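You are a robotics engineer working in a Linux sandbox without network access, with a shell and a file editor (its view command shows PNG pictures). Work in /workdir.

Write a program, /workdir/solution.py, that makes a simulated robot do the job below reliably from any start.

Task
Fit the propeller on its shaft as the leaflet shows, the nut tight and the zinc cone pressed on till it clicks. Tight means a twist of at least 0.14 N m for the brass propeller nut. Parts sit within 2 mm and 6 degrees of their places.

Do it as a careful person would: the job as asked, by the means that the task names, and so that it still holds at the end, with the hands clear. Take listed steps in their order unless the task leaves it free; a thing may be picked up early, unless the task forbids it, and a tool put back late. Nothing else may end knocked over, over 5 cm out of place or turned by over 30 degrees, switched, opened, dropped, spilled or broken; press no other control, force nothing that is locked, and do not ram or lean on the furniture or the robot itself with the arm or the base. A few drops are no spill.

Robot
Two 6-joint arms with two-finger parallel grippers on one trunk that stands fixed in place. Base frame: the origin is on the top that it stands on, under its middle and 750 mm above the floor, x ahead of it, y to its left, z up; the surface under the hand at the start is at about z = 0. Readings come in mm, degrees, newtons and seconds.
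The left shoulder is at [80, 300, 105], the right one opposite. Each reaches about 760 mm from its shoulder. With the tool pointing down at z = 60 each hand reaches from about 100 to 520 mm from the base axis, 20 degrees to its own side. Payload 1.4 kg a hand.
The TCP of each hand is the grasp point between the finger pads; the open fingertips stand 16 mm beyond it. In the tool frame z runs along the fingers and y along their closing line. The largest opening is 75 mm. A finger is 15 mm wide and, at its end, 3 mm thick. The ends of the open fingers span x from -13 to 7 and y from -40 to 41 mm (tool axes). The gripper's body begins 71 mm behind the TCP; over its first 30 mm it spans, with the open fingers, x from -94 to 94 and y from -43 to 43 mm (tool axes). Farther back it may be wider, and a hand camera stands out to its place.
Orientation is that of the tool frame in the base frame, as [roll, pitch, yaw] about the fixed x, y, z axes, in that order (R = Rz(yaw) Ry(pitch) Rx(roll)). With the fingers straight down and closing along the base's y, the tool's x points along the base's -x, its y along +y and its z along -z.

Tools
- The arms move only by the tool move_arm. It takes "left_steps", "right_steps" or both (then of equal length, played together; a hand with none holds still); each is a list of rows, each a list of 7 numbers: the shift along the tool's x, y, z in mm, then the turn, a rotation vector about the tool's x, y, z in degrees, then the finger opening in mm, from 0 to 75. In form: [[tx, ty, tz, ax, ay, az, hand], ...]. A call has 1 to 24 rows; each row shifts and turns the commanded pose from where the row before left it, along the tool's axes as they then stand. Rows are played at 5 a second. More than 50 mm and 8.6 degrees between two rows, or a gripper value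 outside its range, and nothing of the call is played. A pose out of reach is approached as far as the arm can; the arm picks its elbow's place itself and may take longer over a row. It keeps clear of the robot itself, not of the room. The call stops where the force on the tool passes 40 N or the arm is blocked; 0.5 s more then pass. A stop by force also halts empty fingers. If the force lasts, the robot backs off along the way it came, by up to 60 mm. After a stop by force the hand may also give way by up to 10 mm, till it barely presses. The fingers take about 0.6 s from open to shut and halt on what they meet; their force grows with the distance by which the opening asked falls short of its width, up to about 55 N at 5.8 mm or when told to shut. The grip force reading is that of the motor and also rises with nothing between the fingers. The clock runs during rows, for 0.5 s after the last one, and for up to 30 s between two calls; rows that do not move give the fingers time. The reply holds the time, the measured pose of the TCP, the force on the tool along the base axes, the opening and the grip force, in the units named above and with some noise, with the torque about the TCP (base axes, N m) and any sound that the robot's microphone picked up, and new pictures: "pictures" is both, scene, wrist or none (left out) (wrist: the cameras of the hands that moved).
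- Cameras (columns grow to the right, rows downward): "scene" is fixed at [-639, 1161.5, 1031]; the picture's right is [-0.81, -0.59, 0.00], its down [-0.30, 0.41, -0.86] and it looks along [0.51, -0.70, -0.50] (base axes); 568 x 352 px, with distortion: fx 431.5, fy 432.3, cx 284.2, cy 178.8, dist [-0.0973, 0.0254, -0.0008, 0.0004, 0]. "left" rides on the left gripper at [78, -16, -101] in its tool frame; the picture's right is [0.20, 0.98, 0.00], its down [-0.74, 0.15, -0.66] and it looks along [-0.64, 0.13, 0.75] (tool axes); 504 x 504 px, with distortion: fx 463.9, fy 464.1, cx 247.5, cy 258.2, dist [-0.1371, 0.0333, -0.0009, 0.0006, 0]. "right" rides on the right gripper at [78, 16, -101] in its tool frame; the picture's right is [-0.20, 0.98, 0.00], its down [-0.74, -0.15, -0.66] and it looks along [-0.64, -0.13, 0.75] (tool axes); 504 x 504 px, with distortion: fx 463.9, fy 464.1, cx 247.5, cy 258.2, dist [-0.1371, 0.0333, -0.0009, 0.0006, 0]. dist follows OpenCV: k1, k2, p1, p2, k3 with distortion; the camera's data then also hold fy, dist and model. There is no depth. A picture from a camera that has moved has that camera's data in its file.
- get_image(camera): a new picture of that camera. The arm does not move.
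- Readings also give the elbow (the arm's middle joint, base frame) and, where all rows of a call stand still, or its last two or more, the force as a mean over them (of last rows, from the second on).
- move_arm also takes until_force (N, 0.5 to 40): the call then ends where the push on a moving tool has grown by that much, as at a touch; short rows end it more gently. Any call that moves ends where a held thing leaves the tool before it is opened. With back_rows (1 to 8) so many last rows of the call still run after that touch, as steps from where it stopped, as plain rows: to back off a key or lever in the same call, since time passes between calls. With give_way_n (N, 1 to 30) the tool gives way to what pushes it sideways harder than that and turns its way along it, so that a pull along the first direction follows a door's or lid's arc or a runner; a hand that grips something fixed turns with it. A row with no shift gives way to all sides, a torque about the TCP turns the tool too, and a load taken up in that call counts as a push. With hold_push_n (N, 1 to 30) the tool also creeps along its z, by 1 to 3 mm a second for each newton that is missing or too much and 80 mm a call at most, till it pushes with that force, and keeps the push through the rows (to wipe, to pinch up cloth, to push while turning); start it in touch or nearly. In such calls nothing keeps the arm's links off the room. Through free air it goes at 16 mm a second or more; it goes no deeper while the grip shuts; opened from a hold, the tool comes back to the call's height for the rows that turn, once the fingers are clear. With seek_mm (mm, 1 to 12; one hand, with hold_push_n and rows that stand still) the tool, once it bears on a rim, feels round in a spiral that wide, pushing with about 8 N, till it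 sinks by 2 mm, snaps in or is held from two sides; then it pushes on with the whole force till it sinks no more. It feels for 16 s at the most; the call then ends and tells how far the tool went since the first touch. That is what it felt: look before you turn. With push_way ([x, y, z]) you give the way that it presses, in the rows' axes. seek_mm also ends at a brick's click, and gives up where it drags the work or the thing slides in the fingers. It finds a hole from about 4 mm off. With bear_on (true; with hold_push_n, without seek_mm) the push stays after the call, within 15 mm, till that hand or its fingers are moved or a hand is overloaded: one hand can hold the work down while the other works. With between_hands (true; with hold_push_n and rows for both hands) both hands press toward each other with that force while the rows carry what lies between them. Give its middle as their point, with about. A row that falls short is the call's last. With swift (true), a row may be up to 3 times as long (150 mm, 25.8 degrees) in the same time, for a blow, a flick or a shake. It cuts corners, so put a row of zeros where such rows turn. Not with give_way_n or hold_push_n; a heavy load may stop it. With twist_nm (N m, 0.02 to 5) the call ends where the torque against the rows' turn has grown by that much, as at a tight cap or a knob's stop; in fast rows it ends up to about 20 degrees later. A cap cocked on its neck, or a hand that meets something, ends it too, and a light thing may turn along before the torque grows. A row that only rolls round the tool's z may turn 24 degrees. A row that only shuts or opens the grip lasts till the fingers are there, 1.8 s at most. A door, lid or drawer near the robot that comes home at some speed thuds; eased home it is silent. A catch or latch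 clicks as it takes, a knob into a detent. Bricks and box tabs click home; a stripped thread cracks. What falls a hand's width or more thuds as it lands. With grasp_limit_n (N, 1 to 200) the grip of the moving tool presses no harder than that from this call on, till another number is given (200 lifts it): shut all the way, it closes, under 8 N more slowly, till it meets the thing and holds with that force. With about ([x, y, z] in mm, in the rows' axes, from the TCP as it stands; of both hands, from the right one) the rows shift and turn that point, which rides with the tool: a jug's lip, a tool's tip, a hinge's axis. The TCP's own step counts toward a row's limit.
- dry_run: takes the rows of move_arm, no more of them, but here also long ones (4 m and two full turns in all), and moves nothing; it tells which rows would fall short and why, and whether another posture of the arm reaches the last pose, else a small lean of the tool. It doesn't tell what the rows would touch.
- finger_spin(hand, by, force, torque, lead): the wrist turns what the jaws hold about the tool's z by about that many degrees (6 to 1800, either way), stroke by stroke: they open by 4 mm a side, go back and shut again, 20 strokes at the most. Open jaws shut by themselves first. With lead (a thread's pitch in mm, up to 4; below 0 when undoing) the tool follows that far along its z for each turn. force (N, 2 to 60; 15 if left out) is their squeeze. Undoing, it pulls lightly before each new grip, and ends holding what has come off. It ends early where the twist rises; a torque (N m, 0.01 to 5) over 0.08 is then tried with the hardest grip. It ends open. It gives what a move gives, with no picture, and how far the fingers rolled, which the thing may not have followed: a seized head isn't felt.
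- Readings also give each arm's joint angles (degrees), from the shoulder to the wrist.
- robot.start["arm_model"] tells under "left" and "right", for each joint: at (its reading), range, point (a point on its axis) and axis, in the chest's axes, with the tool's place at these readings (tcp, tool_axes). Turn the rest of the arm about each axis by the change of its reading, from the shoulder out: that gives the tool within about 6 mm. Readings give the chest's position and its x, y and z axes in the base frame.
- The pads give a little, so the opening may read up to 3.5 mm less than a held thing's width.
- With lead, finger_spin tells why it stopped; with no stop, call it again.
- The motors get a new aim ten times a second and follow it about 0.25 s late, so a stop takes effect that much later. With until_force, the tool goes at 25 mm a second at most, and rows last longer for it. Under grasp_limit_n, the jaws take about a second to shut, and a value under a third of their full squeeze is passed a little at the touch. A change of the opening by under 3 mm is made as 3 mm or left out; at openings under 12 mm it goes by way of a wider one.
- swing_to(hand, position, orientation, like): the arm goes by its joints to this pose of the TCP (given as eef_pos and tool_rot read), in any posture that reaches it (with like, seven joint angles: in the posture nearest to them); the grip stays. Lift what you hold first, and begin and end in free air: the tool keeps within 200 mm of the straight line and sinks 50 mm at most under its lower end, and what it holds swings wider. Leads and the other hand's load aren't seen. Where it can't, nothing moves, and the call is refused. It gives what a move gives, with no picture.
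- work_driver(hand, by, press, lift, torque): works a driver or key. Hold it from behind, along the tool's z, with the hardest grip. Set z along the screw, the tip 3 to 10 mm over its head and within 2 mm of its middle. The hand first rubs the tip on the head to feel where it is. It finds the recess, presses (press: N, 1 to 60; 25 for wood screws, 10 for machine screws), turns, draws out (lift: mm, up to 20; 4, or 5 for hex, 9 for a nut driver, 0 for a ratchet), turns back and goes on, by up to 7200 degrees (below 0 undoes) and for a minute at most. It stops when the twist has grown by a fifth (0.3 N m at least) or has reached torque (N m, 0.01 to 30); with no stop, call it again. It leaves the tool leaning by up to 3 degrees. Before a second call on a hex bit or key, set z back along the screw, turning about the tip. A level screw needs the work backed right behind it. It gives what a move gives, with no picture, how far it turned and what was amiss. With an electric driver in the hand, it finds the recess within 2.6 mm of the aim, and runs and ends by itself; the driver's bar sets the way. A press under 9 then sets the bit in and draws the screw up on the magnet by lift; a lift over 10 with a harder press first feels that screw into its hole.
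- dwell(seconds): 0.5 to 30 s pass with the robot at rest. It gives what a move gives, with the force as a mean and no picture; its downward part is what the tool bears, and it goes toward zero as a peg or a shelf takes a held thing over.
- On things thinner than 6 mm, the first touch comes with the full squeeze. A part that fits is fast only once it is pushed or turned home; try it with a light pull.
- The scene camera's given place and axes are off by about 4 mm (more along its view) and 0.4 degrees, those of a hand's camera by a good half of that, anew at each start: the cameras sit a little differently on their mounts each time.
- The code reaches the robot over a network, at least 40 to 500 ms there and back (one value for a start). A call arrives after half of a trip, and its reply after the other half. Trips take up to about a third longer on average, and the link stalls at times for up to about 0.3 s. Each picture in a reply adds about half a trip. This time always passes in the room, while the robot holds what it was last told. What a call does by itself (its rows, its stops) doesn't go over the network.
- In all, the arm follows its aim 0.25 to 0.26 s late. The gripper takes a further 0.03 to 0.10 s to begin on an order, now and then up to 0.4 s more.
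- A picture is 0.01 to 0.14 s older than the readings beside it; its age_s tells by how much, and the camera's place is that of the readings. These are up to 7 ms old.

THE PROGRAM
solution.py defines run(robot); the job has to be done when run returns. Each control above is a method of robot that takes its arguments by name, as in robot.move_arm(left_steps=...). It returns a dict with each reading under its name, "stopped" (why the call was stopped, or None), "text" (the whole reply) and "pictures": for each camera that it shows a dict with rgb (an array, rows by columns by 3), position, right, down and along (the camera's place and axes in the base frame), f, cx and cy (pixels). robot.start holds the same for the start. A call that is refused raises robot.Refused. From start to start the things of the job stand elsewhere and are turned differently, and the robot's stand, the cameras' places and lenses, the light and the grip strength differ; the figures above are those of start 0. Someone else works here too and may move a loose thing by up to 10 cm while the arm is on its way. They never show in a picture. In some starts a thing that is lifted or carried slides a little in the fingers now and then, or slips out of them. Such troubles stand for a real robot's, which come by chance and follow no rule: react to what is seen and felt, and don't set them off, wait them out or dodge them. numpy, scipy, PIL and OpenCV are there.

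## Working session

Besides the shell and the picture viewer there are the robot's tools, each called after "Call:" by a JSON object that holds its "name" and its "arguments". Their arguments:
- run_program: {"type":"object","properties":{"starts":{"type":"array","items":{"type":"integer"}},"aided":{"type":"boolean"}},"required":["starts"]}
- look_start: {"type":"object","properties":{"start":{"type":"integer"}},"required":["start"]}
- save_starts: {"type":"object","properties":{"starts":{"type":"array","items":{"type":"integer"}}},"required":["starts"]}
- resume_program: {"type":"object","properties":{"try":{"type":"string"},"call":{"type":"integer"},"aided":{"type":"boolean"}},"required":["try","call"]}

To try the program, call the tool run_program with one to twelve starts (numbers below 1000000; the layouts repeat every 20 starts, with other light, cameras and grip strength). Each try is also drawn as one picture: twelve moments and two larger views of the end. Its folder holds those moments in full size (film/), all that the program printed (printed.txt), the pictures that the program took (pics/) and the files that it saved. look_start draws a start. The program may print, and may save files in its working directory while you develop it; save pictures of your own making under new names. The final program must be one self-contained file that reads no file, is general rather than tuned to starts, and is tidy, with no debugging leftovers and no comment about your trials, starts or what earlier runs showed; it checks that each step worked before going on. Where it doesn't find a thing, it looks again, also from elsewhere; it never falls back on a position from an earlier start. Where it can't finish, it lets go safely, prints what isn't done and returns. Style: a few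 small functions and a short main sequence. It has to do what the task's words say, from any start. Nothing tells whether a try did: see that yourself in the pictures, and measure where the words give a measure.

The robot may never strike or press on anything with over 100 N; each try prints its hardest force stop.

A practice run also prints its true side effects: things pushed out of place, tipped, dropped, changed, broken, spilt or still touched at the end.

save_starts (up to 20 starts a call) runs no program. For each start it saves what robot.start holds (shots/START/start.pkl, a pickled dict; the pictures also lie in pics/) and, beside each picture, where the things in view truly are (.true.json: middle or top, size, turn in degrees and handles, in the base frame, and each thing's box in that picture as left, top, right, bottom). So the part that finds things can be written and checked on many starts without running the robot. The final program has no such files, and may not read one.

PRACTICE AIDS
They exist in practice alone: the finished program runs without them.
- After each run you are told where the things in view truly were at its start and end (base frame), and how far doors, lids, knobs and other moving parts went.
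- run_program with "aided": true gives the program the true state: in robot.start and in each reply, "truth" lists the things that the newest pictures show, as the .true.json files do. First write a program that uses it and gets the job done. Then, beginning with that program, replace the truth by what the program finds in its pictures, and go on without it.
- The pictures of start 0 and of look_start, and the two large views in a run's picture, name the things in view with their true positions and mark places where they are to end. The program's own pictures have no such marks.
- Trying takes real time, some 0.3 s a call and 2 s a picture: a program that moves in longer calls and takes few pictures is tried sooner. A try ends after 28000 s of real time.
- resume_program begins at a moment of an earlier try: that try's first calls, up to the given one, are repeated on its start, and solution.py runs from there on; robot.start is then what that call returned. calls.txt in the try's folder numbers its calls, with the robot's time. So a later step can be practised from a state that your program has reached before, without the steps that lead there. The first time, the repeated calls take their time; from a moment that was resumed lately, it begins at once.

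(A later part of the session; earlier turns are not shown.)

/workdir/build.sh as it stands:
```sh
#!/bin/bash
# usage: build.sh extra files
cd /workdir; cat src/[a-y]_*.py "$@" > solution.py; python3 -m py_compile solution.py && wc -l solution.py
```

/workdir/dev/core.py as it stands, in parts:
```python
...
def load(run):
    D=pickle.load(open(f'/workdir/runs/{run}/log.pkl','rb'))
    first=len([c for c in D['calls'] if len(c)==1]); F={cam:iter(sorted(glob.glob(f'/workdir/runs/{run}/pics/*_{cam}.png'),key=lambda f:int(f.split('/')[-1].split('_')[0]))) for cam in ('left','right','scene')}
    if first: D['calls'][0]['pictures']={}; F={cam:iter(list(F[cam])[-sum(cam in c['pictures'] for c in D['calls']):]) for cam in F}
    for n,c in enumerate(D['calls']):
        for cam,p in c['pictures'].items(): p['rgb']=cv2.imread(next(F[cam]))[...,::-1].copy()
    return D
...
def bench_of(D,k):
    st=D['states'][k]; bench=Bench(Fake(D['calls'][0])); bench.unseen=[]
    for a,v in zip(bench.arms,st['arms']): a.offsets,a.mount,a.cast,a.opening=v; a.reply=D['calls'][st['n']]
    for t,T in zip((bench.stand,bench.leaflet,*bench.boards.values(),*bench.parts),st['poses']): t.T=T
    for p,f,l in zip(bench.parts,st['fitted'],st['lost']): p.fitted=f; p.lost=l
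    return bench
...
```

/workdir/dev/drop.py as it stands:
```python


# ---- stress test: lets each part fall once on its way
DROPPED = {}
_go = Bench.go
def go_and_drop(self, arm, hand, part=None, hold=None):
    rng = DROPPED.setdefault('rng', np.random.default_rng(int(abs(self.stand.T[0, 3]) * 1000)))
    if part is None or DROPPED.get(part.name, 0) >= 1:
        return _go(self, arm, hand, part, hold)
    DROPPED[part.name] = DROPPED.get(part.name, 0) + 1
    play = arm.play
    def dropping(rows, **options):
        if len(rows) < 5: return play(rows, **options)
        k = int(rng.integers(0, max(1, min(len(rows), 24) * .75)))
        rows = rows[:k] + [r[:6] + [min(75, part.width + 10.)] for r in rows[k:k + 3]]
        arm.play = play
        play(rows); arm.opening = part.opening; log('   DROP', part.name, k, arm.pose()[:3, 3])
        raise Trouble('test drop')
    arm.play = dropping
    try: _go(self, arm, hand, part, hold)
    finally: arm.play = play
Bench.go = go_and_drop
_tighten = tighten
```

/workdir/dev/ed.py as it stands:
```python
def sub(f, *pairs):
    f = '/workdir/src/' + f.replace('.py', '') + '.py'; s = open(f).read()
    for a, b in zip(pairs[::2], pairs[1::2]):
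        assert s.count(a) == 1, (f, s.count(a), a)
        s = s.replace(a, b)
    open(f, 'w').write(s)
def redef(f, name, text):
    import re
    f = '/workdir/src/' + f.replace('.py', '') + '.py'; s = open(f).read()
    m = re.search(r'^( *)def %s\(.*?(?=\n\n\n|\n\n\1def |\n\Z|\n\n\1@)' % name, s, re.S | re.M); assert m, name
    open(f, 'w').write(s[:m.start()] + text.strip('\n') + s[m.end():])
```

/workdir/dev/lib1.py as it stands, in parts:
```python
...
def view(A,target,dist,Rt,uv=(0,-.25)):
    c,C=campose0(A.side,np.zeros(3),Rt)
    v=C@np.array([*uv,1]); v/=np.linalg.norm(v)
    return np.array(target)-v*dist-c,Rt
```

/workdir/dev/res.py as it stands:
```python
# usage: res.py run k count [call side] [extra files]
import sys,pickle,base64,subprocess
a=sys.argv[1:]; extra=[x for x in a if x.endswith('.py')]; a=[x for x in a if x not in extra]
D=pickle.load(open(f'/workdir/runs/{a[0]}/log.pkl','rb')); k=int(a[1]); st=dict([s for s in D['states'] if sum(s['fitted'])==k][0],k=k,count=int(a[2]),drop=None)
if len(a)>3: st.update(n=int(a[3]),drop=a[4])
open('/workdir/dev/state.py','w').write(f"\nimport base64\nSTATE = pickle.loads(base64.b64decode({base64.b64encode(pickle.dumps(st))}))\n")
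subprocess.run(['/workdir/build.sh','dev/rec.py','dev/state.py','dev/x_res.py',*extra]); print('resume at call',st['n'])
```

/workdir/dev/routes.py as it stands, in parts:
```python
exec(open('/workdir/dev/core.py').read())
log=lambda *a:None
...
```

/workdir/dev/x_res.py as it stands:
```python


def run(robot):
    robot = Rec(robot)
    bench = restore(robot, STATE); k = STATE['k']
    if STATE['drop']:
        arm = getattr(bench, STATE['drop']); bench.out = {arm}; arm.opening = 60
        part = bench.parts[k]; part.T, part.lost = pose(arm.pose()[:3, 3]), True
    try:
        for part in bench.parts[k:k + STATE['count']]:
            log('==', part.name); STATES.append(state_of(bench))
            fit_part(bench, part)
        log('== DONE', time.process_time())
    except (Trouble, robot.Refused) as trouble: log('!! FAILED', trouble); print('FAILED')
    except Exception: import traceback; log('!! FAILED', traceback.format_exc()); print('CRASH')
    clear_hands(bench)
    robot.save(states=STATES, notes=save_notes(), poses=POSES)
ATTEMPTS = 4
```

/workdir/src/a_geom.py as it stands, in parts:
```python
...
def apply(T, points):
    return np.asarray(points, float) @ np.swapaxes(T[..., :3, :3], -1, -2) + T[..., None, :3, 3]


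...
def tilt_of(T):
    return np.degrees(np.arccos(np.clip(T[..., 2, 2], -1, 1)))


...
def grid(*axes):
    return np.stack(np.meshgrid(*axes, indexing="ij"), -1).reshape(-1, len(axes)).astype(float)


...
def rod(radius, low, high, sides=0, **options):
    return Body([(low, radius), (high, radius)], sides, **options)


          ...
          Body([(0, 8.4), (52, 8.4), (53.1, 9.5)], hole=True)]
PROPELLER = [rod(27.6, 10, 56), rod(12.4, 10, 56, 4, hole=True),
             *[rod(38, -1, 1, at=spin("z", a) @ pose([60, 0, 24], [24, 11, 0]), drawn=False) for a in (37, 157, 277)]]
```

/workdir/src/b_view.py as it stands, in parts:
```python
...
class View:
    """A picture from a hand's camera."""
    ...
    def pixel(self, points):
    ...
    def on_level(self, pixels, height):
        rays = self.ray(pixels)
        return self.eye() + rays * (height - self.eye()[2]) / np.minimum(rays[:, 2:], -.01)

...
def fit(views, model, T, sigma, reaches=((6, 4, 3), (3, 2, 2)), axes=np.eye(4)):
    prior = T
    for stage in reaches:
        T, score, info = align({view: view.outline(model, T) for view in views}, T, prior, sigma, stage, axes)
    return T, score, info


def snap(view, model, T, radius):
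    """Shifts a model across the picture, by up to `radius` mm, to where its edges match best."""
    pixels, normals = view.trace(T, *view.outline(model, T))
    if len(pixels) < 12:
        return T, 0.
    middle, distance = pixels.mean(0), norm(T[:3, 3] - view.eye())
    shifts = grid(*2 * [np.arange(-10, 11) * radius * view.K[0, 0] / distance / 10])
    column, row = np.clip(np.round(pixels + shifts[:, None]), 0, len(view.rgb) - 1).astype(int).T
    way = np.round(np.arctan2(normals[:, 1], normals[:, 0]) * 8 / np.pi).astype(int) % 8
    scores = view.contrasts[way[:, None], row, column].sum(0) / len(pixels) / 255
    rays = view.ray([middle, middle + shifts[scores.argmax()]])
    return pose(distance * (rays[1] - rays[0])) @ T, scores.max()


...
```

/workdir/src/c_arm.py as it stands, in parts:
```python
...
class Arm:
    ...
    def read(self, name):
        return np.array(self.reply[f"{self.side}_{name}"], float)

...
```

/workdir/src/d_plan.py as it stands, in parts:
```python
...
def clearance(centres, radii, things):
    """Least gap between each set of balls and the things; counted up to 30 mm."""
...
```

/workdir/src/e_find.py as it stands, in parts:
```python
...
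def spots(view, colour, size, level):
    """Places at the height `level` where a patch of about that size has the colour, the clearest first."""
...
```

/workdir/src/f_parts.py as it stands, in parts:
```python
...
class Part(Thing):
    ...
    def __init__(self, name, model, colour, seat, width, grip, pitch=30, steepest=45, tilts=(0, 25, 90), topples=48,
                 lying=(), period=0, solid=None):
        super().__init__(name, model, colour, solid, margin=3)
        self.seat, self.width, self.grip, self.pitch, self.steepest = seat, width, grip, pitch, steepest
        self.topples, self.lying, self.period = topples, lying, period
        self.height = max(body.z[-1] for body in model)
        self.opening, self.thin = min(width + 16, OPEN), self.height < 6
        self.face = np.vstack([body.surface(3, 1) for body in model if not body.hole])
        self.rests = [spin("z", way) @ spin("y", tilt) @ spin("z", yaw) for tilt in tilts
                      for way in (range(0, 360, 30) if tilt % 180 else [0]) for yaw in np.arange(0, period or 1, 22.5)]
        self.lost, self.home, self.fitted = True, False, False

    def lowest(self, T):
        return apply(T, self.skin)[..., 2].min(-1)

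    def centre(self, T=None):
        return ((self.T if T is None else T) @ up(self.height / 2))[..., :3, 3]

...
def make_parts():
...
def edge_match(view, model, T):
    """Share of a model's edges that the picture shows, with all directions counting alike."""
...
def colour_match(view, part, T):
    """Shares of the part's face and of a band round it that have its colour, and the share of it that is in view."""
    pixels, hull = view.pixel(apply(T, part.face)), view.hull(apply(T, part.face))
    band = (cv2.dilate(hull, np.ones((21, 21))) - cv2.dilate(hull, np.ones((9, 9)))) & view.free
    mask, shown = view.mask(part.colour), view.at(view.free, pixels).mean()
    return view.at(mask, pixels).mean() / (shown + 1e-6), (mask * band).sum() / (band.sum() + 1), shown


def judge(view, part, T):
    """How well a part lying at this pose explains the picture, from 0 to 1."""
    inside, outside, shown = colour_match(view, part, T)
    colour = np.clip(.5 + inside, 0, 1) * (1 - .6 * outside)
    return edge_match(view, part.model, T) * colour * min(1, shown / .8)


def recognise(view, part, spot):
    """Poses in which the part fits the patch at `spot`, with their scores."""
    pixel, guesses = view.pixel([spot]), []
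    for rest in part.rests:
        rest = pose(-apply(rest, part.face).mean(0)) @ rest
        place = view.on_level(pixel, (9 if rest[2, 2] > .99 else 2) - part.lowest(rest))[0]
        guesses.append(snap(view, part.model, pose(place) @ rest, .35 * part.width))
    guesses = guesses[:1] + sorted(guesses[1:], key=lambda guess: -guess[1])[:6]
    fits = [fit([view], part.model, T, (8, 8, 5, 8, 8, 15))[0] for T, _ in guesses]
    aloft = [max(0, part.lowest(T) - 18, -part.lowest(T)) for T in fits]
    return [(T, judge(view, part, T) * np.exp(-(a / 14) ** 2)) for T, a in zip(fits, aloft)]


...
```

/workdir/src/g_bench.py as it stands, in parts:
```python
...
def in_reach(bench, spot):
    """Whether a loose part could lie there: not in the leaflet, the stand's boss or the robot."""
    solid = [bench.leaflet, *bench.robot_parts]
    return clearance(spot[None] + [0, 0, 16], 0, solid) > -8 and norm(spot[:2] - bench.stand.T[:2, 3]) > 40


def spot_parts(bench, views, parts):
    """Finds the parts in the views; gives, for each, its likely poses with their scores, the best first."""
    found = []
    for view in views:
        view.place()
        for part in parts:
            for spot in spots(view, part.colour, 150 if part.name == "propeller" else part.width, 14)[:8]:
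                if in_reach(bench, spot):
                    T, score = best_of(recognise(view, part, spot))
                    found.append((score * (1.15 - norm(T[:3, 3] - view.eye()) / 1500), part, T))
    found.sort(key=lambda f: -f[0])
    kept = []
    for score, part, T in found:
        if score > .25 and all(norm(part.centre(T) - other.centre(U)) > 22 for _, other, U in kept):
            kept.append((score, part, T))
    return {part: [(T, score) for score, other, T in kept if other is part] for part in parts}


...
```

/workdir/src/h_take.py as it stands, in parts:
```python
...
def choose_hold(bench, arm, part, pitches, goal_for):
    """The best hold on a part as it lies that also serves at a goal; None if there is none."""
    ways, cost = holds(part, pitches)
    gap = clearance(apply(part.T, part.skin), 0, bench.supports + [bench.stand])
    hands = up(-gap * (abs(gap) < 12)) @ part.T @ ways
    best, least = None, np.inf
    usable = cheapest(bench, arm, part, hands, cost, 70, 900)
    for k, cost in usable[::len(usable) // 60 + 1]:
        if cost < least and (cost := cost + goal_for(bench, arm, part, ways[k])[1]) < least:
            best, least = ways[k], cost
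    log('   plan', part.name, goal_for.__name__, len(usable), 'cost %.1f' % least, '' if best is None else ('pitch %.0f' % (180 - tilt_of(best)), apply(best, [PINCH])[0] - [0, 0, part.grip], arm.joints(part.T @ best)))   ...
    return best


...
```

```bash
cd /workdir && grep -v '^  #' runs/029_start4/log.txt | grep -v 'track\|cost inf' | cut -c1-170 | head -40
```

```text
== sleeve
   found sleeve [281.  -78.   16.5] tilt 78 score 0.58
   examine sleeve [283.4 -79.8  18.2] tilt 79 score 0.61 [(0.61, 79), (0.61, 79), (0.61, 79)] true [([283.0, -66.0, 16.0], 79)]
   rake right [283.4 -79.8  42.5] [-98.5 -17.4   0. ] pitch 10 [ 36.8   9.7 110.1  49.5  -6.9  51. ]
   found sleeve [238.9 -74.5  20.1] tilt 75 score 0.39
   examine sleeve [244.  -76.3  18.6] tilt 84 score 0.67 [(0.5, 84), (0.5, 84), (0.49, 78)] true [([244.0, -65.0, 17.0], 83)]
   rake right [244.  -76.3  41. ] [-94.   34.2   0. ] pitch 20 [ 52.4  -2.9 122.8  37.2  -3.8  -8.2]
   found sleeve [178.1 -51.   19. ] tilt 79 score 0.63
   examine sleeve [181.5 -49.4  16.9] tilt 80 score 0.67 [(0.67, 80), (0.67, 80), (0.67, 80)] true [([180.0, -43.0, 16.0], 79)]
   plan sleeve rest_for 108 cost 6.8 ('pitch 65', array([0., 0., 0.]), array([ 37.4,  -7.6, 144.1,  18.8, -26.6,  63.2]))
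   at grasp, miss [-0.3 -0.9 -1.1]
   in hand sleeve [ 0.6  1.1  0.1 -0.1  0.  -0.6] score 0.58
   put down sleeve [ 323.3 -249.5   36.6] tilt 6
   plan sleeve seat_for 419 cost 2.2 ('pitch 35', array([0., 0., 0.]), array([ 13.2, -22.1, 138.7,  25.4,  -0.2,   1.5]))
   at grasp, miss [ 0.3  0.4 -0.1]
   in hand sleeve [-1.1 -0.7 -0.5  0.4 -0.  -0. ] score 0.60
   in hand sleeve [-0.3 -0.   0.3  0.2  0.3  0.2] score 0.68
   shaft [ 1.3 -2.7 -0.8] score 0.58
   aim sleeve [ -2.9   1.  174.1] yaw 80 true [ -3.    1.  172.4] tilt 1 yaw -130.0
   in hand sleeve [-0.   0.  -0.  -0.  -0.1 -0.1] score 0.66
   shaft [ 1.3 -2.5 -1.4] score 0.62
   aim sleeve [ -0.4  -0.1 174. ] yaw 80 true [  0.    0.  172.4] tilt 1 yaw -130.0
   over [0, 0] [ 0.3 -0.7 91.9] true [  1.   -1.  160.4] tilt 0 yaw -130.0
   then [-0.7 -1.1 -8.6] true [  0.   -1.  149.4] tilt 0 yaw -130.0
   height 3.8 of -0.1 true [ 0.   0.  73.5] tilt 1 yaw -129.0
   shaft [-0.4 -0.6 -0.4] score 0.34
   on shaft sleeve [ 0.3  0.2 -0.1 -0.4  0.1  6.5] score 0.62 true [ 0.   0.  71.5] tilt 0 yaw -129.0
== DONE 23.371937002
```

```bash
cd /workdir && python3 dev/res.py 027_start15 5 1 313 right
```

```text
1573 solution.py
resume at call 313
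```

Call:
{"name": "resume_program", "arguments": {"try": "027_start15", "call": 313, "aided": true}}

```text
start 15: the program ran to its end; ended at 993 s after 283 calls; force stops 0; side effects: none; picture: runs/030_start15/film.png
truly, at the start (base frame, mm): propeller shaft stand middle [178.0, 13.0, 80.0], turned 5.0 degrees; brass thrust washer middle [386.0, -114.0, 14.0], turned -117.0 degrees; white propeller middle [269.0, 266.0, 37.0], turned -90.0 degrees; orange drive sleeve middle [156.0, -185.0, 36.0], turned 61.0 degrees; steel spacer middle [373.0, -239.0, 13.0], turned 131.0 degrees; dark lock washer middle [235.0, -155.0, 18.0], turned -90.0 degrees; brass propeller nut middle [297.0, -327.0, 15.0], turned -106.0 degrees; zinc nose cone middle [296.0, -260.0, 25.0], turned 82.0 degrees; propeller board middle [265.0, 275.0, 11.0], turned -90.0 degrees; hardware board middle [265.0, -225.0, 11.0], turned -90.0 degrees; propeller leaflet middle [531.0, -6.0, 133.0], turned -89.0 degrees; used spark plug middle [210.0, -645.0, 45.0], turned -180.0 degrees; used spark plug middle [174.0, -645.0, 45.0], turned -180.0 degrees; spark plug block middle [174.0, -645.0, 15.0], turned -180.0 degrees
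truly, at the end (base frame, mm): propeller shaft stand middle [178.0, 13.0, 80.0], turned 5.0 degrees; white propeller middle [168.0, 19.0, 87.0], turned -180.0 degrees; orange drive sleeve middle [177.0, 13.0, 97.0], turned -91.0 degrees; steel spacer middle [178.0, 13.0, 128.0], turned 125.0 degrees; dark lock washer middle [177.0, 13.0, 133.0], turned -60.0 degrees; brass propeller nut middle [178.0, 13.0, 140.0], turned 177.0 degrees; zinc nose cone middle [296.0, -259.0, 25.0], turned 82.0 degrees; propeller board middle [265.0, 275.0, 11.0], turned -90.0 degrees; hardware board middle [265.0, -224.0, 11.0], turned -90.0 degrees; used spark plug middle [210.0, -645.0, 45.0], turned -180.0 degrees; used spark plug middle [174.0, -645.0, 45.0], turned -180.0 degrees; spark plug block middle [174.0, -645.0, 15.0], turned -180.0 degrees
truly, parts that move: spark plug tester test key slides from 0 (shut) to 2 (open) mm: -0 at the start, -0 to -0 on the way, -0 at the end; plug tester hood turns from 0 (shut) to 100 (open) degrees: -0 at the start, -0 to -0 on the way, -0 at the end
```

```bash
cd /workdir && grep -v '^  #' runs/030_start15/log.txt | grep -v 'track\|cost inf\|stroke' | cut -c1-170 | head -30; python3 dev/res.py 027_start2 1 1 103 left
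```

```text
== nut
   shaft [ 0.8 -1.5  0.9] score 0.38
   on shaft nut [ 0.4 -0.1 11.1  0.1  0.4 -1.7] score 0.00 true [ 54. -94.   7.] tilt 90 yaw -164.0
   shaft [ 0.8 -1.5  0.9] score 0.38
   on shaft nut [-0.3 -0.2 -3.7 -0.2 -0.1  3.3] score 0.00 true [ 54. -94.   7.] tilt 90 yaw -164.0
   found nut [220.8 -90.9   9.6] tilt 29 score 0.38
   found nut [226.2 -86.3  13.5] tilt 90 score 0.72
   examine nut [226.7 -84.5  10.7] tilt 90 score 0.72 [(0.72, 90), (0.72, 90), (0.72, 90)] true [([232.0, -81.0, 13.0], 90)]
   plan nut rest_for 23 cost 8.5 ('pitch 60', array([0., 0., 0.]), array([ 25.5,  -0.9, 141.6,  31.5, -28.1,  99.8]))
   at grasp, miss [ 0.1 -0.5 -0.6]
   in hand nut [ 0.1  0.  -0.4  0.3 -0.8  0.7] score 0.63
   put down nut [ 331.6 -222.3   19.2] tilt 22
   plan nut seat_for 63 cost 1.8 ('pitch 30', array([0., 0., 0.]), array([ 21.3,  -8.4, 136.9,  20.6,  13.8,  22.6]))
   at grasp, miss [ 0.8 -1.3  0.3]
   in hand nut [ 1.1  1.1 -1.9 -0.3  0.5 -0.3] score 0.70
   in hand nut [ 0.1  0.  -0.2  0.2  0.1  0.3] score 0.79
   shaft [-0.9 -1.7  0.8] score 0.49
   aim nut [ -1.2  -0.1 173.6] yaw 70 true [ -2.   1. 173.] tilt 1 yaw 72.0
   in hand nut [ 0.   0.  -0.   0.1 -0.  -0. ] score 0.79
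   shaft [-0.1 -2.4  1.1] score 0.47
   aim nut [  0.2   2.3 172.6] yaw 70 true [ -1.   3. 172.] tilt 0 yaw 72.0
   over [0, 0] [ 0.5 -1.2 28.1] true [ -1.   0. 162.] tilt 0 yaw 72.0
   then [-0.4 -1.3 -8. ] true [  0.   0. 152.] tilt 0 yaw 72.0
   height 11.5 of 11.5 true [  0.   0. 146.] tilt 0 yaw 72.0
   shaft [ 2.  -0.7  0. ] score 0.34
   on shaft nut [-0.4 -0.5 11.3  0.1 -0.4  0.2] score 0.72 true [  0.   0. 146.] tilt 0 yaw 72.0
   shaft [-0.6  2.8 -0.5] score 0.44
   on shaft nut [-0.1  0.2 11.9 -0.5 -0.2  0.7] score 0.70 true [  0.   0. 146.] tilt 0 yaw 72.0
   shaft [-0.8  2.8 -0.7] score 0.41
   on shaft nut [ 0.2  0.3 10.6  0.2  0.2  0.5] score 0.72 true [  0.   0. 145.] tilt 0 yaw -158.0
1573 solution.py
resume at call 103
```

Call:
{"name": "resume_program", "arguments": {"try": "027_start2", "call": 103, "aided": true}}

```text
start 2: the program ran to its end; ended at 412 s after 96 calls; force stops 0; side effects: none; picture: runs/031_start2/film.png
truly, at the start (base frame, mm): propeller shaft stand middle [203.0, -18.0, 80.0], turned -112.0 degrees; brass thrust washer middle [284.0, -173.0, 14.0], turned 11.0 degrees; white propeller middle [270.0, 219.0, 37.0], turned -90.0 degrees; orange drive sleeve middle [150.0, -169.0, 36.0], turned 59.0 degrees; steel spacer middle [254.0, -271.0, 13.0], turned 158.0 degrees; dark lock washer middle [232.0, -202.0, 18.0], turned -90.0 degrees; brass propeller nut middle [283.0, -353.0, 15.0], turned -128.0 degrees; zinc nose cone middle [319.0, -278.0, 25.0], turned -48.0 degrees; hardware board middle [262.0, -272.0, 11.0], turned -90.0 degrees; propeller board middle [266.0, 228.0, 11.0], turned -90.0 degrees; propeller leaflet middle [533.0, 62.0, 133.0], turned -92.0 degrees
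truly, at the end (base frame, mm): propeller shaft stand middle [203.0, -18.0, 80.0], turned -112.0 degrees; white propeller middle [192.0, -15.0, 87.0], turned -160.0 degrees; orange drive sleeve middle [150.0, -169.0, 36.0], turned 59.0 degrees; steel spacer middle [254.0, -271.0, 13.0], turned 158.0 degrees; dark lock washer middle [232.0, -202.0, 18.0], turned -90.0 degrees; brass propeller nut middle [283.0, -352.0, 15.0], turned -128.0 degrees; zinc nose cone middle [319.0, -277.0, 25.0], turned -48.0 degrees; hardware board middle [262.0, -272.0, 11.0], turned -90.0 degrees; propeller board middle [265.0, 228.0, 11.0], turned -90.0 degrees; used spark plug middle [210.0, -695.0, 45.0], turned -180.0 degrees; used spark plug middle [174.0, -695.0, 45.0], turned -180.0 degrees; spark plug block middle [174.0, -695.0, 15.0], turned -180.0 degrees
truly, parts that move: plug tester hood turns from 0 (shut) to 100 (open) degrees: -0 at the start, -0 to -0 on the way, -0 at the end; spark plug tester test key slides from 0 (shut) to 2 (open) mm: -0 at the start, -0 to -0 on the way, -0 at the end
propeller: the propeller was not found
```

```bash
cd /workdir && grep -v '^  #' runs/031_start2/log.txt | grep -v 'cost inf\|stroke' | grep 'prop\|!!\|==\|over\|height' | cut -c1-170 | head -30
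```

```text
== propeller
   found propeller [221.8  81.6  66.8] tilt 18 score 0.37
   track propeller [229.1  88.4  55.2] tilt 21 score 0.23
!! TROUBLE the propeller was not found
   found propeller [237.8  94.   54.2] tilt 19 score 0.44
   track propeller [237.1  91.3  49. ] tilt 18 score 0.39
   examine propeller [243.6  84.   40.3] tilt 18 score 0.62 [(0.62, 18), (0.62, 18), (0.52, 19)] true [([224.0, 82.0, 46.0], 18)]
   plan propeller seat_for 289 cost 1.6 ('pitch 30', array([0., 0., 0.]), array([-39.1, -13.1, 131.2,  36.6,   7.4, -23.4]))
   track propeller [241.6  83.9  39.8] tilt 18 score 0.80
   track propeller [240.9  83.3  40.4] tilt 18 score 0.66
   in hand propeller [ 0.3  0.4 -1.   0.2  0.1  0.1] score 0.59
   in hand propeller [ 1.2  0.   2.   1.3 -0.1  2.6] score 0.67
   aim propeller [  0.4   0.1 172.2] yaw -69 true [-10.   1. 172.] tilt 0 yaw -162.0
   in hand propeller [ 0.1 -0.  -0.1  0.1  0.   0. ] score 0.66
   aim propeller [ -0.1  -1.2 171.6] yaw -67 true [-11.   0. 171.] tilt 0 yaw -160.0
   over [0, 0] [ -0.5   0.2 104.1] true [-11.   1. 163.] tilt 0 yaw -159.0
   height 63.0 of -0.1 true [-11.   3. 122.] tilt 1 yaw -160.0
   height 0.4 of -0.1 true [-11.   3.  59.] tilt 1 yaw -159.0
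   on shaft propeller [-0.2  0.  -1.3 -0.  -0.1 -1.5] score 0.66 true [-11.   3.  59.] tilt 0 yaw -160.0
== DONE 28.740966308
```

```bash
cd /workdir && grep -v '^  #' runs/030_start15/log.txt | grep 'stroke\|!!\|flats\|==' | cut -c1-120 | awk 'NR<4 || NR%6==0 || /!!|==|True/' | head -30; cat > /tmp/t.py <<'E'
exec(open('/workdir/dev/core.py').read())
log=lambda *a:None
D0=load('027_start2'); b=bench_of(D0,1); part=b.parts[1]
D=pickle.load(open('/workdir/runs/031_start2/log.pkl','rb'))
true=[p for p in D['poses'] if p[2]=='examine'][0][4]; print(part.centre(true))
k=0
for n,c in enumerate(D0['calls']):
    if n<104 or not c['pictures']: continue
    cam=list(c['pictures'])[0]; arm=getattr(b,cam); arm.reply=c; v=View(c['pictures'][cam],arm)
    sh=colour_match(v,part,true)[2]
    if sh<.6: continue
    T=fit([v],part.model,snap(v,part.model,true,20)[0],(6,6,6,5,5,8))[0]
    t=time.time(); f=spot_parts(b,[v],[part])[part]; t=time.time()-t
    sp=[s for s in spots(v,'grey',150,14)[:8] if in_reach(b,s)]
    g=v.on_level(v.pixel([apply(T,part.face).mean(0)]),14)[0]
    print(n,cam,'shown %.2f true score %.2f edge %.2f'%(sh,judge(v,part,T),edge_match(v,part.model,T)),'spot off',[int(norm(s-g)) for s in sp],[(int(norm(part.centre(U)-part.centre(T))),round(tilt_of(U)),round(s,2)) for U,s in f],'%.1fs'%t)
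    k+=1
    if k>14: break
E
python3 /tmp/t.py
```

```text
== nut
   strokes left pitch 30 -99.90965019763166 -39.90965019763166
   stroke 0 w 24.1 turned 49 False M [21. 27.  3.] F [ 0.   0.2 -2.5] true [  0.   0. 146.] tilt 0 yaw 23.0
   stroke 3 w 24.1 turned 60 False M [-10.  20.   6.] F [-0.9  1.6 -0.6] true [  0.   0. 145.] tilt 0 yaw -157.0
   stroke 9 w 24.0 turned 61 False M [-10.   5.   8.] F [-0.3  2.7  3.9] true [  0.   0. 143.] tilt 0 yaw -158.0
   stroke 15 w 24.0 turned 60 False M [ 9. 24.  2.] F [ 2.   0.1 -0.5] true [  0.   0. 141.] tilt 0 yaw -158.0
   stroke 21 w 24.1 turned 61 False M [-40.  -7.   6.] F [-1.1  3.  -0.5] true [  0.   0. 139.] tilt 0 yaw -158.0
   stroke 27 w 24.0 turned 60 False M [13. 23.  5.] F [-0.1 -1.1 -1.3] true [  0.   0. 138.] tilt 0 yaw -158.0
   stroke 33 w 24.1 turned 61 False M [-23.  10.   7.] F [-1.3  2.3 -1.1] true [  0.   0. 136.] tilt 0 yaw -158.0
   stroke 39 w 24.1 turned 59 False M [31. 21. 22.] F [-1.1 -0.9  1.2] true [  0.   0. 134.] tilt 0 yaw -156.0
   stroke 40 w 24.1 turned 23 True M [  9.  -3. -10.] F [ 0.6  0.2 -0.1] true [  0.   0. 134.] tilt 0 yaw -180.0
   stroke 41 w 24.0 turned 3 True M [  8.  -4. -14.] F [-0.9  1.2 -0.5] true [  0.   0. 134.] tilt 0 yaw 177.0
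== DONE 15.450119062
[243.61  83.98  40.28]
105 left shown 0.96 true score 0.59 edge 0.66 spot off [616, 598, 626] [] 3.3s
108 right shown 0.94 true score 0.36 edge 0.39 spot off [458, 440, 5] [(39, 18, np.float64(0.32))] 2.9s
113 left shown 0.63 true score 0.60 edge 0.84 spot off [400, 42] [(51, 19, np.float64(0.41))] 2.0s
115 left shown 0.94 true score 0.67 edge 0.70 spot off [20] [(13, 18, np.float64(0.32))] 1.3s
117 left shown 0.84 true score 0.62 edge 0.67 spot off [21] [(13, 16, np.float64(0.26))] 1.4s
164 left shown 0.96 true score 0.70 edge 0.73 spot off [25] [(0, 18, np.float64(0.29))] 1.8s
166 left shown 0.92 true score 0.64 edge 0.67 spot off [18] [(16, 18, np.float64(0.3))] 1.9s
168 left shown 0.76 true score 0.63 edge 0.68 spot off [20] [] 1.9s
174 left shown 0.92 true score 0.64 edge 0.71 spot off [41] [] 2.0s
219 left shown 0.95 true score 0.70 edge 0.73 spot off [17, 195] [(11, 19, np.float64(0.39))] 3.5s
221 left shown 0.73 true score 0.45 edge 0.59 spot off [37] [] 1.7s
229 left shown 0.92 true score 0.64 edge 0.70 spot off [41] [(56, 19, np.float64(0.25))] 2.0s
274 left shown 0.97 true score 0.68 edge 0.71 spot off [28] [(0, 18, np.float64(0.28))] 1.9s
276 left shown 0.81 true score 0.63 edge 0.74 spot off [26] [(13, 19, np.float64(0.38))] 1.8s
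278 left shown 0.89 true score 0.62 edge 0.62 spot off [302, 20] [] 3.0s
```

```bash
cd /workdir && cat > /tmp/e.py <<'E'
exec(open('/workdir/dev/ed.py').read())
sub('a_geom', 'PROPELLER = [rod(27.6, 10, 56), ', 'PROPELLER = [rod(27.6, 10, 56), rod(27, 0, 10, drawn=False), ')
sub('f_parts', 'return apply(T, self.skin)[..., 2].min(-1)', 'return apply(T, self.face)[..., 2].min(-1)',
 '.35 * part.width))', '.3 * part.size))',
 '''        self.rests = [''', '''        self.size = np.ptp(self.face[:, :2]) * .8 if solid else width
        self.rests = [''')
sub('g_bench', '150 if part.name == "propeller" else part.width', 'part.size')
sub('h_take', 'gap = clearance(apply(part.T, part.skin), 0, bench.supports', 'gap = clearance(apply(part.T, part.face), 0, bench.supports')
sub('b_view', '''    shifts = grid(*2 * [np.arange(-10, 11) * radius * view.K[0, 0] / distance / 10])
''', '''    reach = radius * view.K[0, 0] / distance
    shifts = grid(*2 * [np.linspace(-reach, reach, 2 * int(np.clip(reach / 3, 10, 25)) + 1)])
''')
E
python3 /tmp/e.py; sed -i 's/\.3 \* part\.size))/.35 * part.size))/' src/f_parts.py; python3 - <<'E'
exec(open('/workdir/dev/core.py').read())
print([(p.name,p.size,len(p.rests)) for p in make_parts()])
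E
python3 /tmp/t.py
```

```text
[('thrust washer', 38, 25), ('propeller', np.float64(142.45175246263435), 208), ('sleeve', 40, 152), ('spacer', 30, 25), ('lock washer', 32, 13), ('nut', 25, 75), ('cone', 32, 25)]
[243.61  83.98  40.28]
105 left shown 0.96 true score 0.59 edge 0.66 spot off [623, 605, 632] [] 7.1s
108 right shown 0.95 true score 0.36 edge 0.39 spot off [466, 452, 17] [] 8.8s
113 left shown 0.62 true score 0.58 edge 0.84 spot off [406, 36] [(13, 18, np.float64(0.41))] 6.0s
115 left shown 0.95 true score 0.67 edge 0.70 spot off [20] [(0, 18, np.float64(0.65))] 7.4s
117 left shown 0.86 true score 0.62 edge 0.67 spot off [19] [(2, 19, np.float64(0.59))] 6.2s
164 left shown 0.97 true score 0.70 edge 0.73 spot off [27] [(0, 18, np.float64(0.66))] 5.7s
166 left shown 0.93 true score 0.64 edge 0.67 spot off [20] [(0, 18, np.float64(0.62))] 4.5s
168 left shown 0.77 true score 0.65 edge 0.68 spot off [17] [(8, 19, np.float64(0.46))] 6.7s
174 left shown 0.93 true score 0.64 edge 0.71 spot off [40] [] 7.8s
219 left shown 0.96 true score 0.70 edge 0.73 spot off [17, 199] [(0, 18, np.float64(0.67))] 8.0s
221 left shown 0.77 true score 0.47 edge 0.59 spot off [36] [(0, 18, np.float64(0.38))] 4.6s
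229 left shown 0.93 true score 0.64 edge 0.70 spot off [41] [] 7.1s
274 left shown 0.97 true score 0.68 edge 0.71 spot off [29] [(0, 18, np.float64(0.65))] 5.7s
276 left shown 0.84 true score 0.63 edge 0.74 spot off [23] [(0, 18, np.float64(0.59))] 4.7s
278 left shown 0.91 true score 0.62 edge 0.62 spot off [305, 18] [(0, 18, np.float64(0.61))] 6.3s
```

```bash
cd /workdir && cat > /tmp/e.py <<'E'
exec(open('/workdir/dev/ed.py').read())
sub('g_bench', 'part.size, 14)', 'part.size, 9 + part.height / 3)', 'clearance(spot[None] + [0, 0, 16], 0, solid)', 'clearance(np.r_[spot[:2], 30][None], 0, solid)')
E
python3 /tmp/e.py; python3 /tmp/t.py | cut -c1-120 | head -5; sed -i 's/min(len(rows), 24) \* .75)/min(len(rows), 24) * .95)/' dev/drop.py; sed -i '/_tighten/d' dev/drop.py; echo 'ATTEMPTS = 6' >> dev/drop.py; ./build.sh dev/rec.py dev/drop.py
```

```text
[243.61  83.98  40.28]
105 left shown 0.96 true score 0.59 edge 0.66 spot off [623, 605, 632] [] 6.4s
108 right shown 0.95 true score 0.36 edge 0.39 spot off [466, 452, 17] [(196, 16, np.float64(0.3))] 9.7s
113 left shown 0.62 true score 0.58 edge 0.84 spot off [406, 36] [(9, 18, np.float64(0.52))] 7.5s
115 left shown 0.95 true score 0.67 edge 0.70 spot off [20] [(0, 18, np.float64(0.65)), (196, 23, np.float64(0.28))] 9.0
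1577 solution.py
```

Call:
{"name": "run_program", "arguments": {"starts": [1,3,5,8,9,10], "aided": true}}

```text
start 1: the program ran to its end; ended at 1227 s after 629 calls; force stops 0; side effects: none; picture: runs/032_start1/film.png
truly, at the start (base frame, mm): propeller shaft stand middle [323.0, 145.0, 80.0], turned 7.0 degrees; brass thrust washer middle [399.0, -139.0, 14.0], turned 118.0 degrees; white propeller middle [375.0, 345.0, 37.0], turned -8.0 degrees; orange drive sleeve middle [443.0, -49.0, 36.0], turned -78.0 degrees; steel spacer middle [356.0, -218.0, 13.0], turned -125.0 degrees; dark lock washer middle [285.0, -55.0, 18.0], turned -90.0 degrees; brass propeller nut middle [179.0, -31.0, 12.0], turned -90.0 degrees; zinc nose cone middle [299.0, -224.0, 25.0], turned -43.0 degrees; propeller board middle [315.0, 375.0, 11.0], turned -90.0 degrees; hardware board middle [315.0, -125.0, 11.0], turned -90.0 degrees; propeller leaflet middle [585.0, 125.0, 133.0], turned -90.0 degrees; used spark plug middle [260.0, -545.0, 45.0], turned -180.0 degrees; used spark plug middle [224.0, -545.0, 45.0], turned -180.0 degrees; spark plug block middle [224.0, -545.0, 15.0], turned -180.0 degrees; plug tester hood middle [468.0, -650.0, 127.0], turned to -0.0 degrees (shut 0.0, open 100.0); spark plug tester middle [445.0, -650.0, 68.0], turned -90.0 degrees
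truly, at the end (base frame, mm): propeller shaft stand middle [323.0, 145.0, 80.0], turned 7.0 degrees; white propeller middle [324.0, 135.0, 87.0], turned -52.0 degrees; orange drive sleeve middle [323.0, 145.0, 97.0], turned 127.0 degrees; steel spacer middle [324.0, 145.0, 128.0], turned -137.0 degrees; dark lock washer middle [324.0, 146.0, 133.0], turned -108.0 degrees; brass propeller nut middle [323.0, 145.0, 140.0], turned -106.0 degrees; zinc nose cone middle [323.0, 145.0, 164.0], turned -3.0 degrees; propeller board middle [315.0, 375.0, 11.0], turned -90.0 degrees; used spark plug middle [224.0, -545.0, 45.0], turned -180.0 degrees; used spark plug middle [260.0, -545.0, 45.0], turned -180.0 degrees; spark plug block middle [224.0, -545.0, 15.0], turned -180.0 degrees; hardware board middle [315.0, -125.0, 11.0], turned -90.0 degrees; spark plug tester test key middle [384.0, -672.0, 50.0], slid to -0.0 (shut 0.0, open 2.0); plug tester hood middle [468.0, -650.0, 127.0], turned to -0.0 degrees (shut 0.0, open 100.0); spark plug tester middle [445.0, -650.0, 68.0], turned -90.0 degrees; propeller leaflet middle [585.0, 125.0, 133.0], turned -90.0 degrees
truly, parts that move: plug tester hood turns from 0 (shut) to 100 (open) degrees: -0 at the start, -0 to -0 on the way, -0 at the end; spark plug tester test key slides from 0 (shut) to 2 (open) mm: -0 at the start, -0 to -0 on the way, -0 at the end
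thrust washer: test drop
propeller: test drop
sleeve: test drop
spacer: the spacer is not where it was
spacer: test drop
lock washer: test drop
lock washer: the lock washer is not where it was
nut: test drop
cone: test drop

start 3: the program ran to its end; ended at 586 s after 296 calls; force stops 0; side effects: none; picture: runs/032_start3/film.png
truly, at the start (base frame, mm): propeller shaft stand middle [305.0, 35.0, 80.0], turned 16.0 degrees; brass thrust washer middle [219.0, -136.0, 14.0], turned -154.0 degrees; white propeller middle [319.0, 266.0, 37.0], turned -90.0 degrees; orange drive sleeve middle [496.0, -231.0, 16.0], turned -88.0 degrees; steel spacer middle [364.0, -152.0, 13.0], turned -158.0 degrees; dark lock washer middle [285.0, -155.0, 18.0], turned -90.0 degrees; brass propeller nut middle [402.0, -355.0, 11.0], turned 87.0 degrees; zinc nose cone middle [339.0, -227.0, 25.0], turned 172.0 degrees; propeller board middle [315.0, 275.0, 11.0], turned -90.0 degrees; hardware board middle [315.0, -225.0, 11.0], turned -90.0 degrees; propeller leaflet middle [576.0, 12.0, 133.0], turned -89.0 degrees; used spark plug middle [260.0, -645.0, 45.0], turned -180.0 degrees; used spark plug middle [224.0, -645.0, 45.0], turned -180.0 degrees; spark plug block middle [224.0, -645.0, 15.0], turned -180.0 degrees
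truly, at the end (base frame, mm): propeller shaft stand middle [305.0, 36.0, 80.0], turned 16.0 degrees; brass thrust washer middle [306.0, 36.0, 55.0], turned -116.0 degrees; white propeller middle [295.0, 31.0, 87.0], turned -120.0 degrees; orange drive sleeve middle [305.0, 36.0, 98.0], turned -30.0 degrees; steel spacer middle [353.0, -19.0, 19.0], turned -143.0 degrees; dark lock washer middle [285.0, -154.0, 18.0], turned -90.0 degrees; brass propeller nut middle [402.0, -355.0, 11.0], turned 86.0 degrees; zinc nose cone middle [339.0, -226.0, 25.0], turned 172.0 degrees; propeller board middle [315.0, 275.0, 11.0], turned -90.0 degrees; hardware board middle [315.0, -224.0, 11.0], turned -90.0 degrees; used spark plug middle [224.0, -645.0, 45.0], turned -180.0 degrees; used spark plug middle [260.0, -645.0, 45.0], turned -180.0 degrees; spark plug block middle [224.0, -645.0, 15.0], turned -180.0 degrees
truly, parts that move: plug tester hood turns from 0 (shut) to 100 (open) degrees: -0 at the start, -0 to -0 on the way, -0 at the end
thrust washer: the thrust washer is not where it was
thrust washer: test drop
propeller: test drop
sleeve: test drop
sleeve: stopped in row 8 (right hand): the held thing left the tool; the commanded pose is now the measured one
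spacer: test drop
spacer: the spacer can't be reached
spacer: the spacer can't be reached
spacer: the spacer can't be reached
spacer: the spacer can't be reached
spacer: the spacer can't be reached
Stopped: the spacer could not be fitted. Not fitted: spacer, lock washer, nut, cone.

start 5: the program ran to its end; ended at 869 s after 436 calls; force stops 0; side effects: none; picture: runs/032_start5/film.png
truly, at the start (base frame, mm): propeller shaft stand middle [211.0, 52.0, 80.0], turned -69.0 degrees; brass thrust washer middle [422.0, -108.0, 14.0], turned 165.0 degrees; white propeller middle [330.0, 303.0, 37.0], turned -90.0 degrees; orange drive sleeve middle [351.0, -166.0, 36.0], turned 16.0 degrees; steel spacer middle [226.0, -112.0, 13.0], turned -166.0 degrees; dark lock washer middle [296.0, -118.0, 18.0], turned -90.0 degrees; brass propeller nut middle [358.0, -289.0, 15.0], turned -12.0 degrees; zinc nose cone middle [417.0, -284.0, 25.0], turned 10.0 degrees; propeller board middle [327.0, 312.0, 11.0], turned -90.0 degrees; hardware board middle [326.0, -188.0, 11.0], turned -90.0 degrees; propeller leaflet middle [590.0, 60.0, 133.0], turned -89.0 degrees
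truly, at the end (base frame, mm): propeller shaft stand middle [211.0, 52.0, 80.0], turned -69.0 degrees; brass thrust washer middle [211.0, 52.0, 55.0], turned -163.0 degrees; white propeller middle [201.0, 54.0, 87.0], turned -157.0 degrees; orange drive sleeve middle [211.0, 52.0, 98.0], turned 113.0 degrees; steel spacer middle [192.0, -4.0, 19.0], turned 8.0 degrees; dark lock washer middle [296.0, -118.0, 18.0], turned -90.0 degrees; brass propeller nut middle [358.0, -289.0, 15.0], turned -12.0 degrees; zinc nose cone middle [411.0, -285.0, 25.0], turned 10.0 degrees; propeller board middle [336.0, 304.0, 11.0], turned -90.0 degrees; hardware board middle [326.0, -188.0, 11.0], turned -90.0 degrees; used spark plug middle [260.0, -595.0, 45.0], turned -180.0 degrees; spark plug block middle [224.0, -595.0, 15.0], turned -180.0 degrees; spark plug tester test key middle [384.0, -722.0, 50.0], slid to -0.0 (shut 0.0, open 2.0)
truly, parts that move: plug tester hood turns from 0 (shut) to 100 (open) degrees: -0 at the start, -0 to -0 on the way, -0 at the end; spark plug tester test key slides from 0 (shut) to 2 (open) mm: -0 at the start, -0 to -0 on the way, -0 at the end
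thrust washer: test drop
propeller: test drop
sleeve: test drop
spacer: test drop
spacer: the spacer was not found
spacer: the spacer is not where it was
spacer: the spacer is not where it was
spacer: the spacer is not where it was
spacer: the spacer is not where it was
Stopped: the spacer could not be fitted. Not fitted: spacer, lock washer, nut, cone.

start 8: the program ran to its end; ended at 617 s after 371 calls; force stops 0; side effects: none; picture: runs/032_start8/film.png
truly, at the start (base frame, mm): propeller shaft stand middle [319.0, 45.0, 80.0], turned -10.0 degrees; brass thrust washer middle [358.0, -126.0, 14.0], turned -143.0 degrees; white propeller middle [319.0, 266.0, 37.0], turned -90.0 degrees; orange drive sleeve middle [482.0, -380.0, 18.0], turned -163.0 degrees; steel spacer middle [331.0, -218.0, 13.0], turned -164.0 degrees; dark lock washer middle [285.0, -155.0, 18.0], turned -90.0 degrees; brass propeller nut middle [208.0, -158.0, 15.0], turned 120.0 degrees; zinc nose cone middle [456.0, -136.0, 21.0], turned -122.0 degrees; propeller board middle [315.0, 275.0, 11.0], turned -90.0 degrees; hardware board middle [315.0, -225.0, 11.0], turned -90.0 degrees; propeller leaflet middle [585.0, 25.0, 133.0], turned -90.0 degrees; used spark plug middle [224.0, -645.0, 45.0], turned -180.0 degrees; spark plug block middle [224.0, -645.0, 15.0], turned -180.0 degrees
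truly, at the end (base frame, mm): propeller shaft stand middle [319.0, 45.0, 80.0], turned -10.0 degrees; white propeller middle [318.0, 34.0, 87.0], turned -59.0 degrees; orange drive sleeve middle [319.0, 45.0, 98.0], turned -59.0 degrees; steel spacer middle [320.0, 45.0, 128.0], turned 158.0 degrees; dark lock washer middle [319.0, 45.0, 133.0], turned -122.0 degrees; brass propeller nut middle [464.0, 103.0, 6.0], turned 66.0 degrees; zinc nose cone middle [456.0, -136.0, 21.0], turned -122.0 degrees; propeller board middle [315.0, 275.0, 11.0], turned -90.0 degrees; hardware board middle [315.0, -225.0, 11.0], turned -90.0 degrees; spark plug block middle [224.0, -645.0, 15.0], turned -180.0 degrees
truly, parts that move: plug tester hood turns from 0 (shut) to 100 (open) degrees: -0 at the start, -0 to -0 on the way, -0 at the end
thrust washer: test drop
propeller: test drop
sleeve: test drop
spacer: test drop
lock washer: test drop
nut: test drop
nut: the nut can't be reached
nut: the nut can't be reached
nut: the nut can't be reached
nut: the nut can't be reached
nut: the nut can't be reached
Stopped: the nut could not be fitted. Not fitted: nut, cone.

start 9: the program ran to its end; ended at 1709 s after 860 calls; force stops 0; side effects: prop screw was dropped, not set down; prop thrust was dropped, not set down; prop cone was dropped, not set down; picture: runs/032_start9/film.png
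truly, at the start (base frame, mm): propeller shaft stand middle [173.0, -76.0, 80.0], turned -79.0 degrees; brass thrust washer middle [365.0, -406.0, 14.0], turned -141.0 degrees; white propeller middle [280.0, 164.0, 37.0], turned -91.0 degrees; orange drive sleeve middle [399.0, -326.0, 36.0], turned 104.0 degrees; steel spacer middle [332.0, -338.0, 13.0], turned 23.0 degrees; dark lock washer middle [242.0, -257.0, 18.0], turned -91.0 degrees; brass propeller nut middle [390.0, -204.0, 13.0], turned -41.0 degrees; zinc nose cone middle [309.0, -485.0, 14.0], turned -61.0 degrees; hardware board middle [271.0, -327.0, 11.0], turned -91.0 degrees; propeller board middle [276.0, 173.0, 11.0], turned -91.0 degrees; propeller leaflet middle [535.0, -75.0, 133.0], turned -90.0 degrees
truly, at the end (base frame, mm): 
truly, parts that move: plug tester hood turns from 0 (shut) to 100 (open) degrees: -0 at the start, -0 to -0 on the way, -0 at the end; spark plug tester test key slides from 0 (shut) to 2 (open) mm: -0 at the start, -0 to -0 on the way, -0 at the end; trolling motor tiller turns from -35 (shut) to 35 (open) degrees: -35 at the start, -35 to -34.3 on the way, -34.3 at the end
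thrust washer: test drop
propeller: test drop
sleeve: test drop
spacer: test drop
lock washer: test drop
lock washer: the lock washer was not found
lock washer: the lock washer was not found
nut: test drop
cone: test drop

start 10: the program did not end by itself; ended at 490 s after 275 calls; force stops 0; side effects: prop screw was dropped, not set down; prop thrust was dropped, not set down; picture: runs/032_start10/film.png
truly, at the start (base frame, mm): propeller shaft stand middle [211.0, -61.0, 80.0], turned 7.0 degrees; brass thrust washer middle [336.0, -188.0, 14.0], turned -177.0 degrees; white propeller middle [319.0, 216.0, 37.0], turned -90.0 degrees; orange drive sleeve middle [467.0, -229.0, 25.0], turned 162.0 degrees; steel spacer middle [399.0, -388.0, 13.0], turned 25.0 degrees; dark lock washer middle [285.0, -205.0, 18.0], turned -90.0 degrees; brass propeller nut middle [429.0, -315.0, 15.0], turned 130.0 degrees; zinc nose cone middle [214.0, -221.0, 25.0], turned 93.0 degrees; hardware board middle [315.0, -275.0, 11.0], turned -90.0 degrees; propeller board middle [315.0, 225.0, 11.0], turned -90.0 degrees; propeller leaflet middle [585.0, -25.0, 133.0], turned -90.0 degrees; used spark plug middle [260.0, -695.0, 45.0], turned -180.0 degrees; used spark plug middle [224.0, -695.0, 45.0], turned -180.0 degrees
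truly, at the end (base frame, mm): propeller shaft stand middle [211.0, -61.0, 80.0], turned 7.0 degrees; brass thrust washer middle [211.0, -61.0, 55.0], turned -128.0 degrees; white propeller middle [202.0, -57.0, 87.0], turned -169.0 degrees; orange drive sleeve middle [211.0, -61.0, 98.0], turned -169.0 degrees; steel spacer middle [212.0, -61.0, 128.0], turned 124.0 degrees; dark lock washer middle [280.0, -149.0, 8.0], turned -84.0 degrees; brass propeller nut middle [429.0, -315.0, 15.0], turned 130.0 degrees; zinc nose cone middle [214.0, -221.0, 25.0], turned 93.0 degrees; hardware board middle [315.0, -275.0, 11.0], turned -90.0 degrees; propeller board middle [315.0, 228.0, 11.0], turned -90.0 degrees; propeller leaflet middle [585.0, -25.0, 133.0], turned -90.0 degrees
truly, parts that move: plug tester hood turns from 0 (shut) to 100 (open) degrees: -0 at the start, -0 to -0 on the way, -0 at the end
thrust washer: test drop
propeller: test drop
sleeve: test drop
spacer: test drop
lock washer: test drop
```

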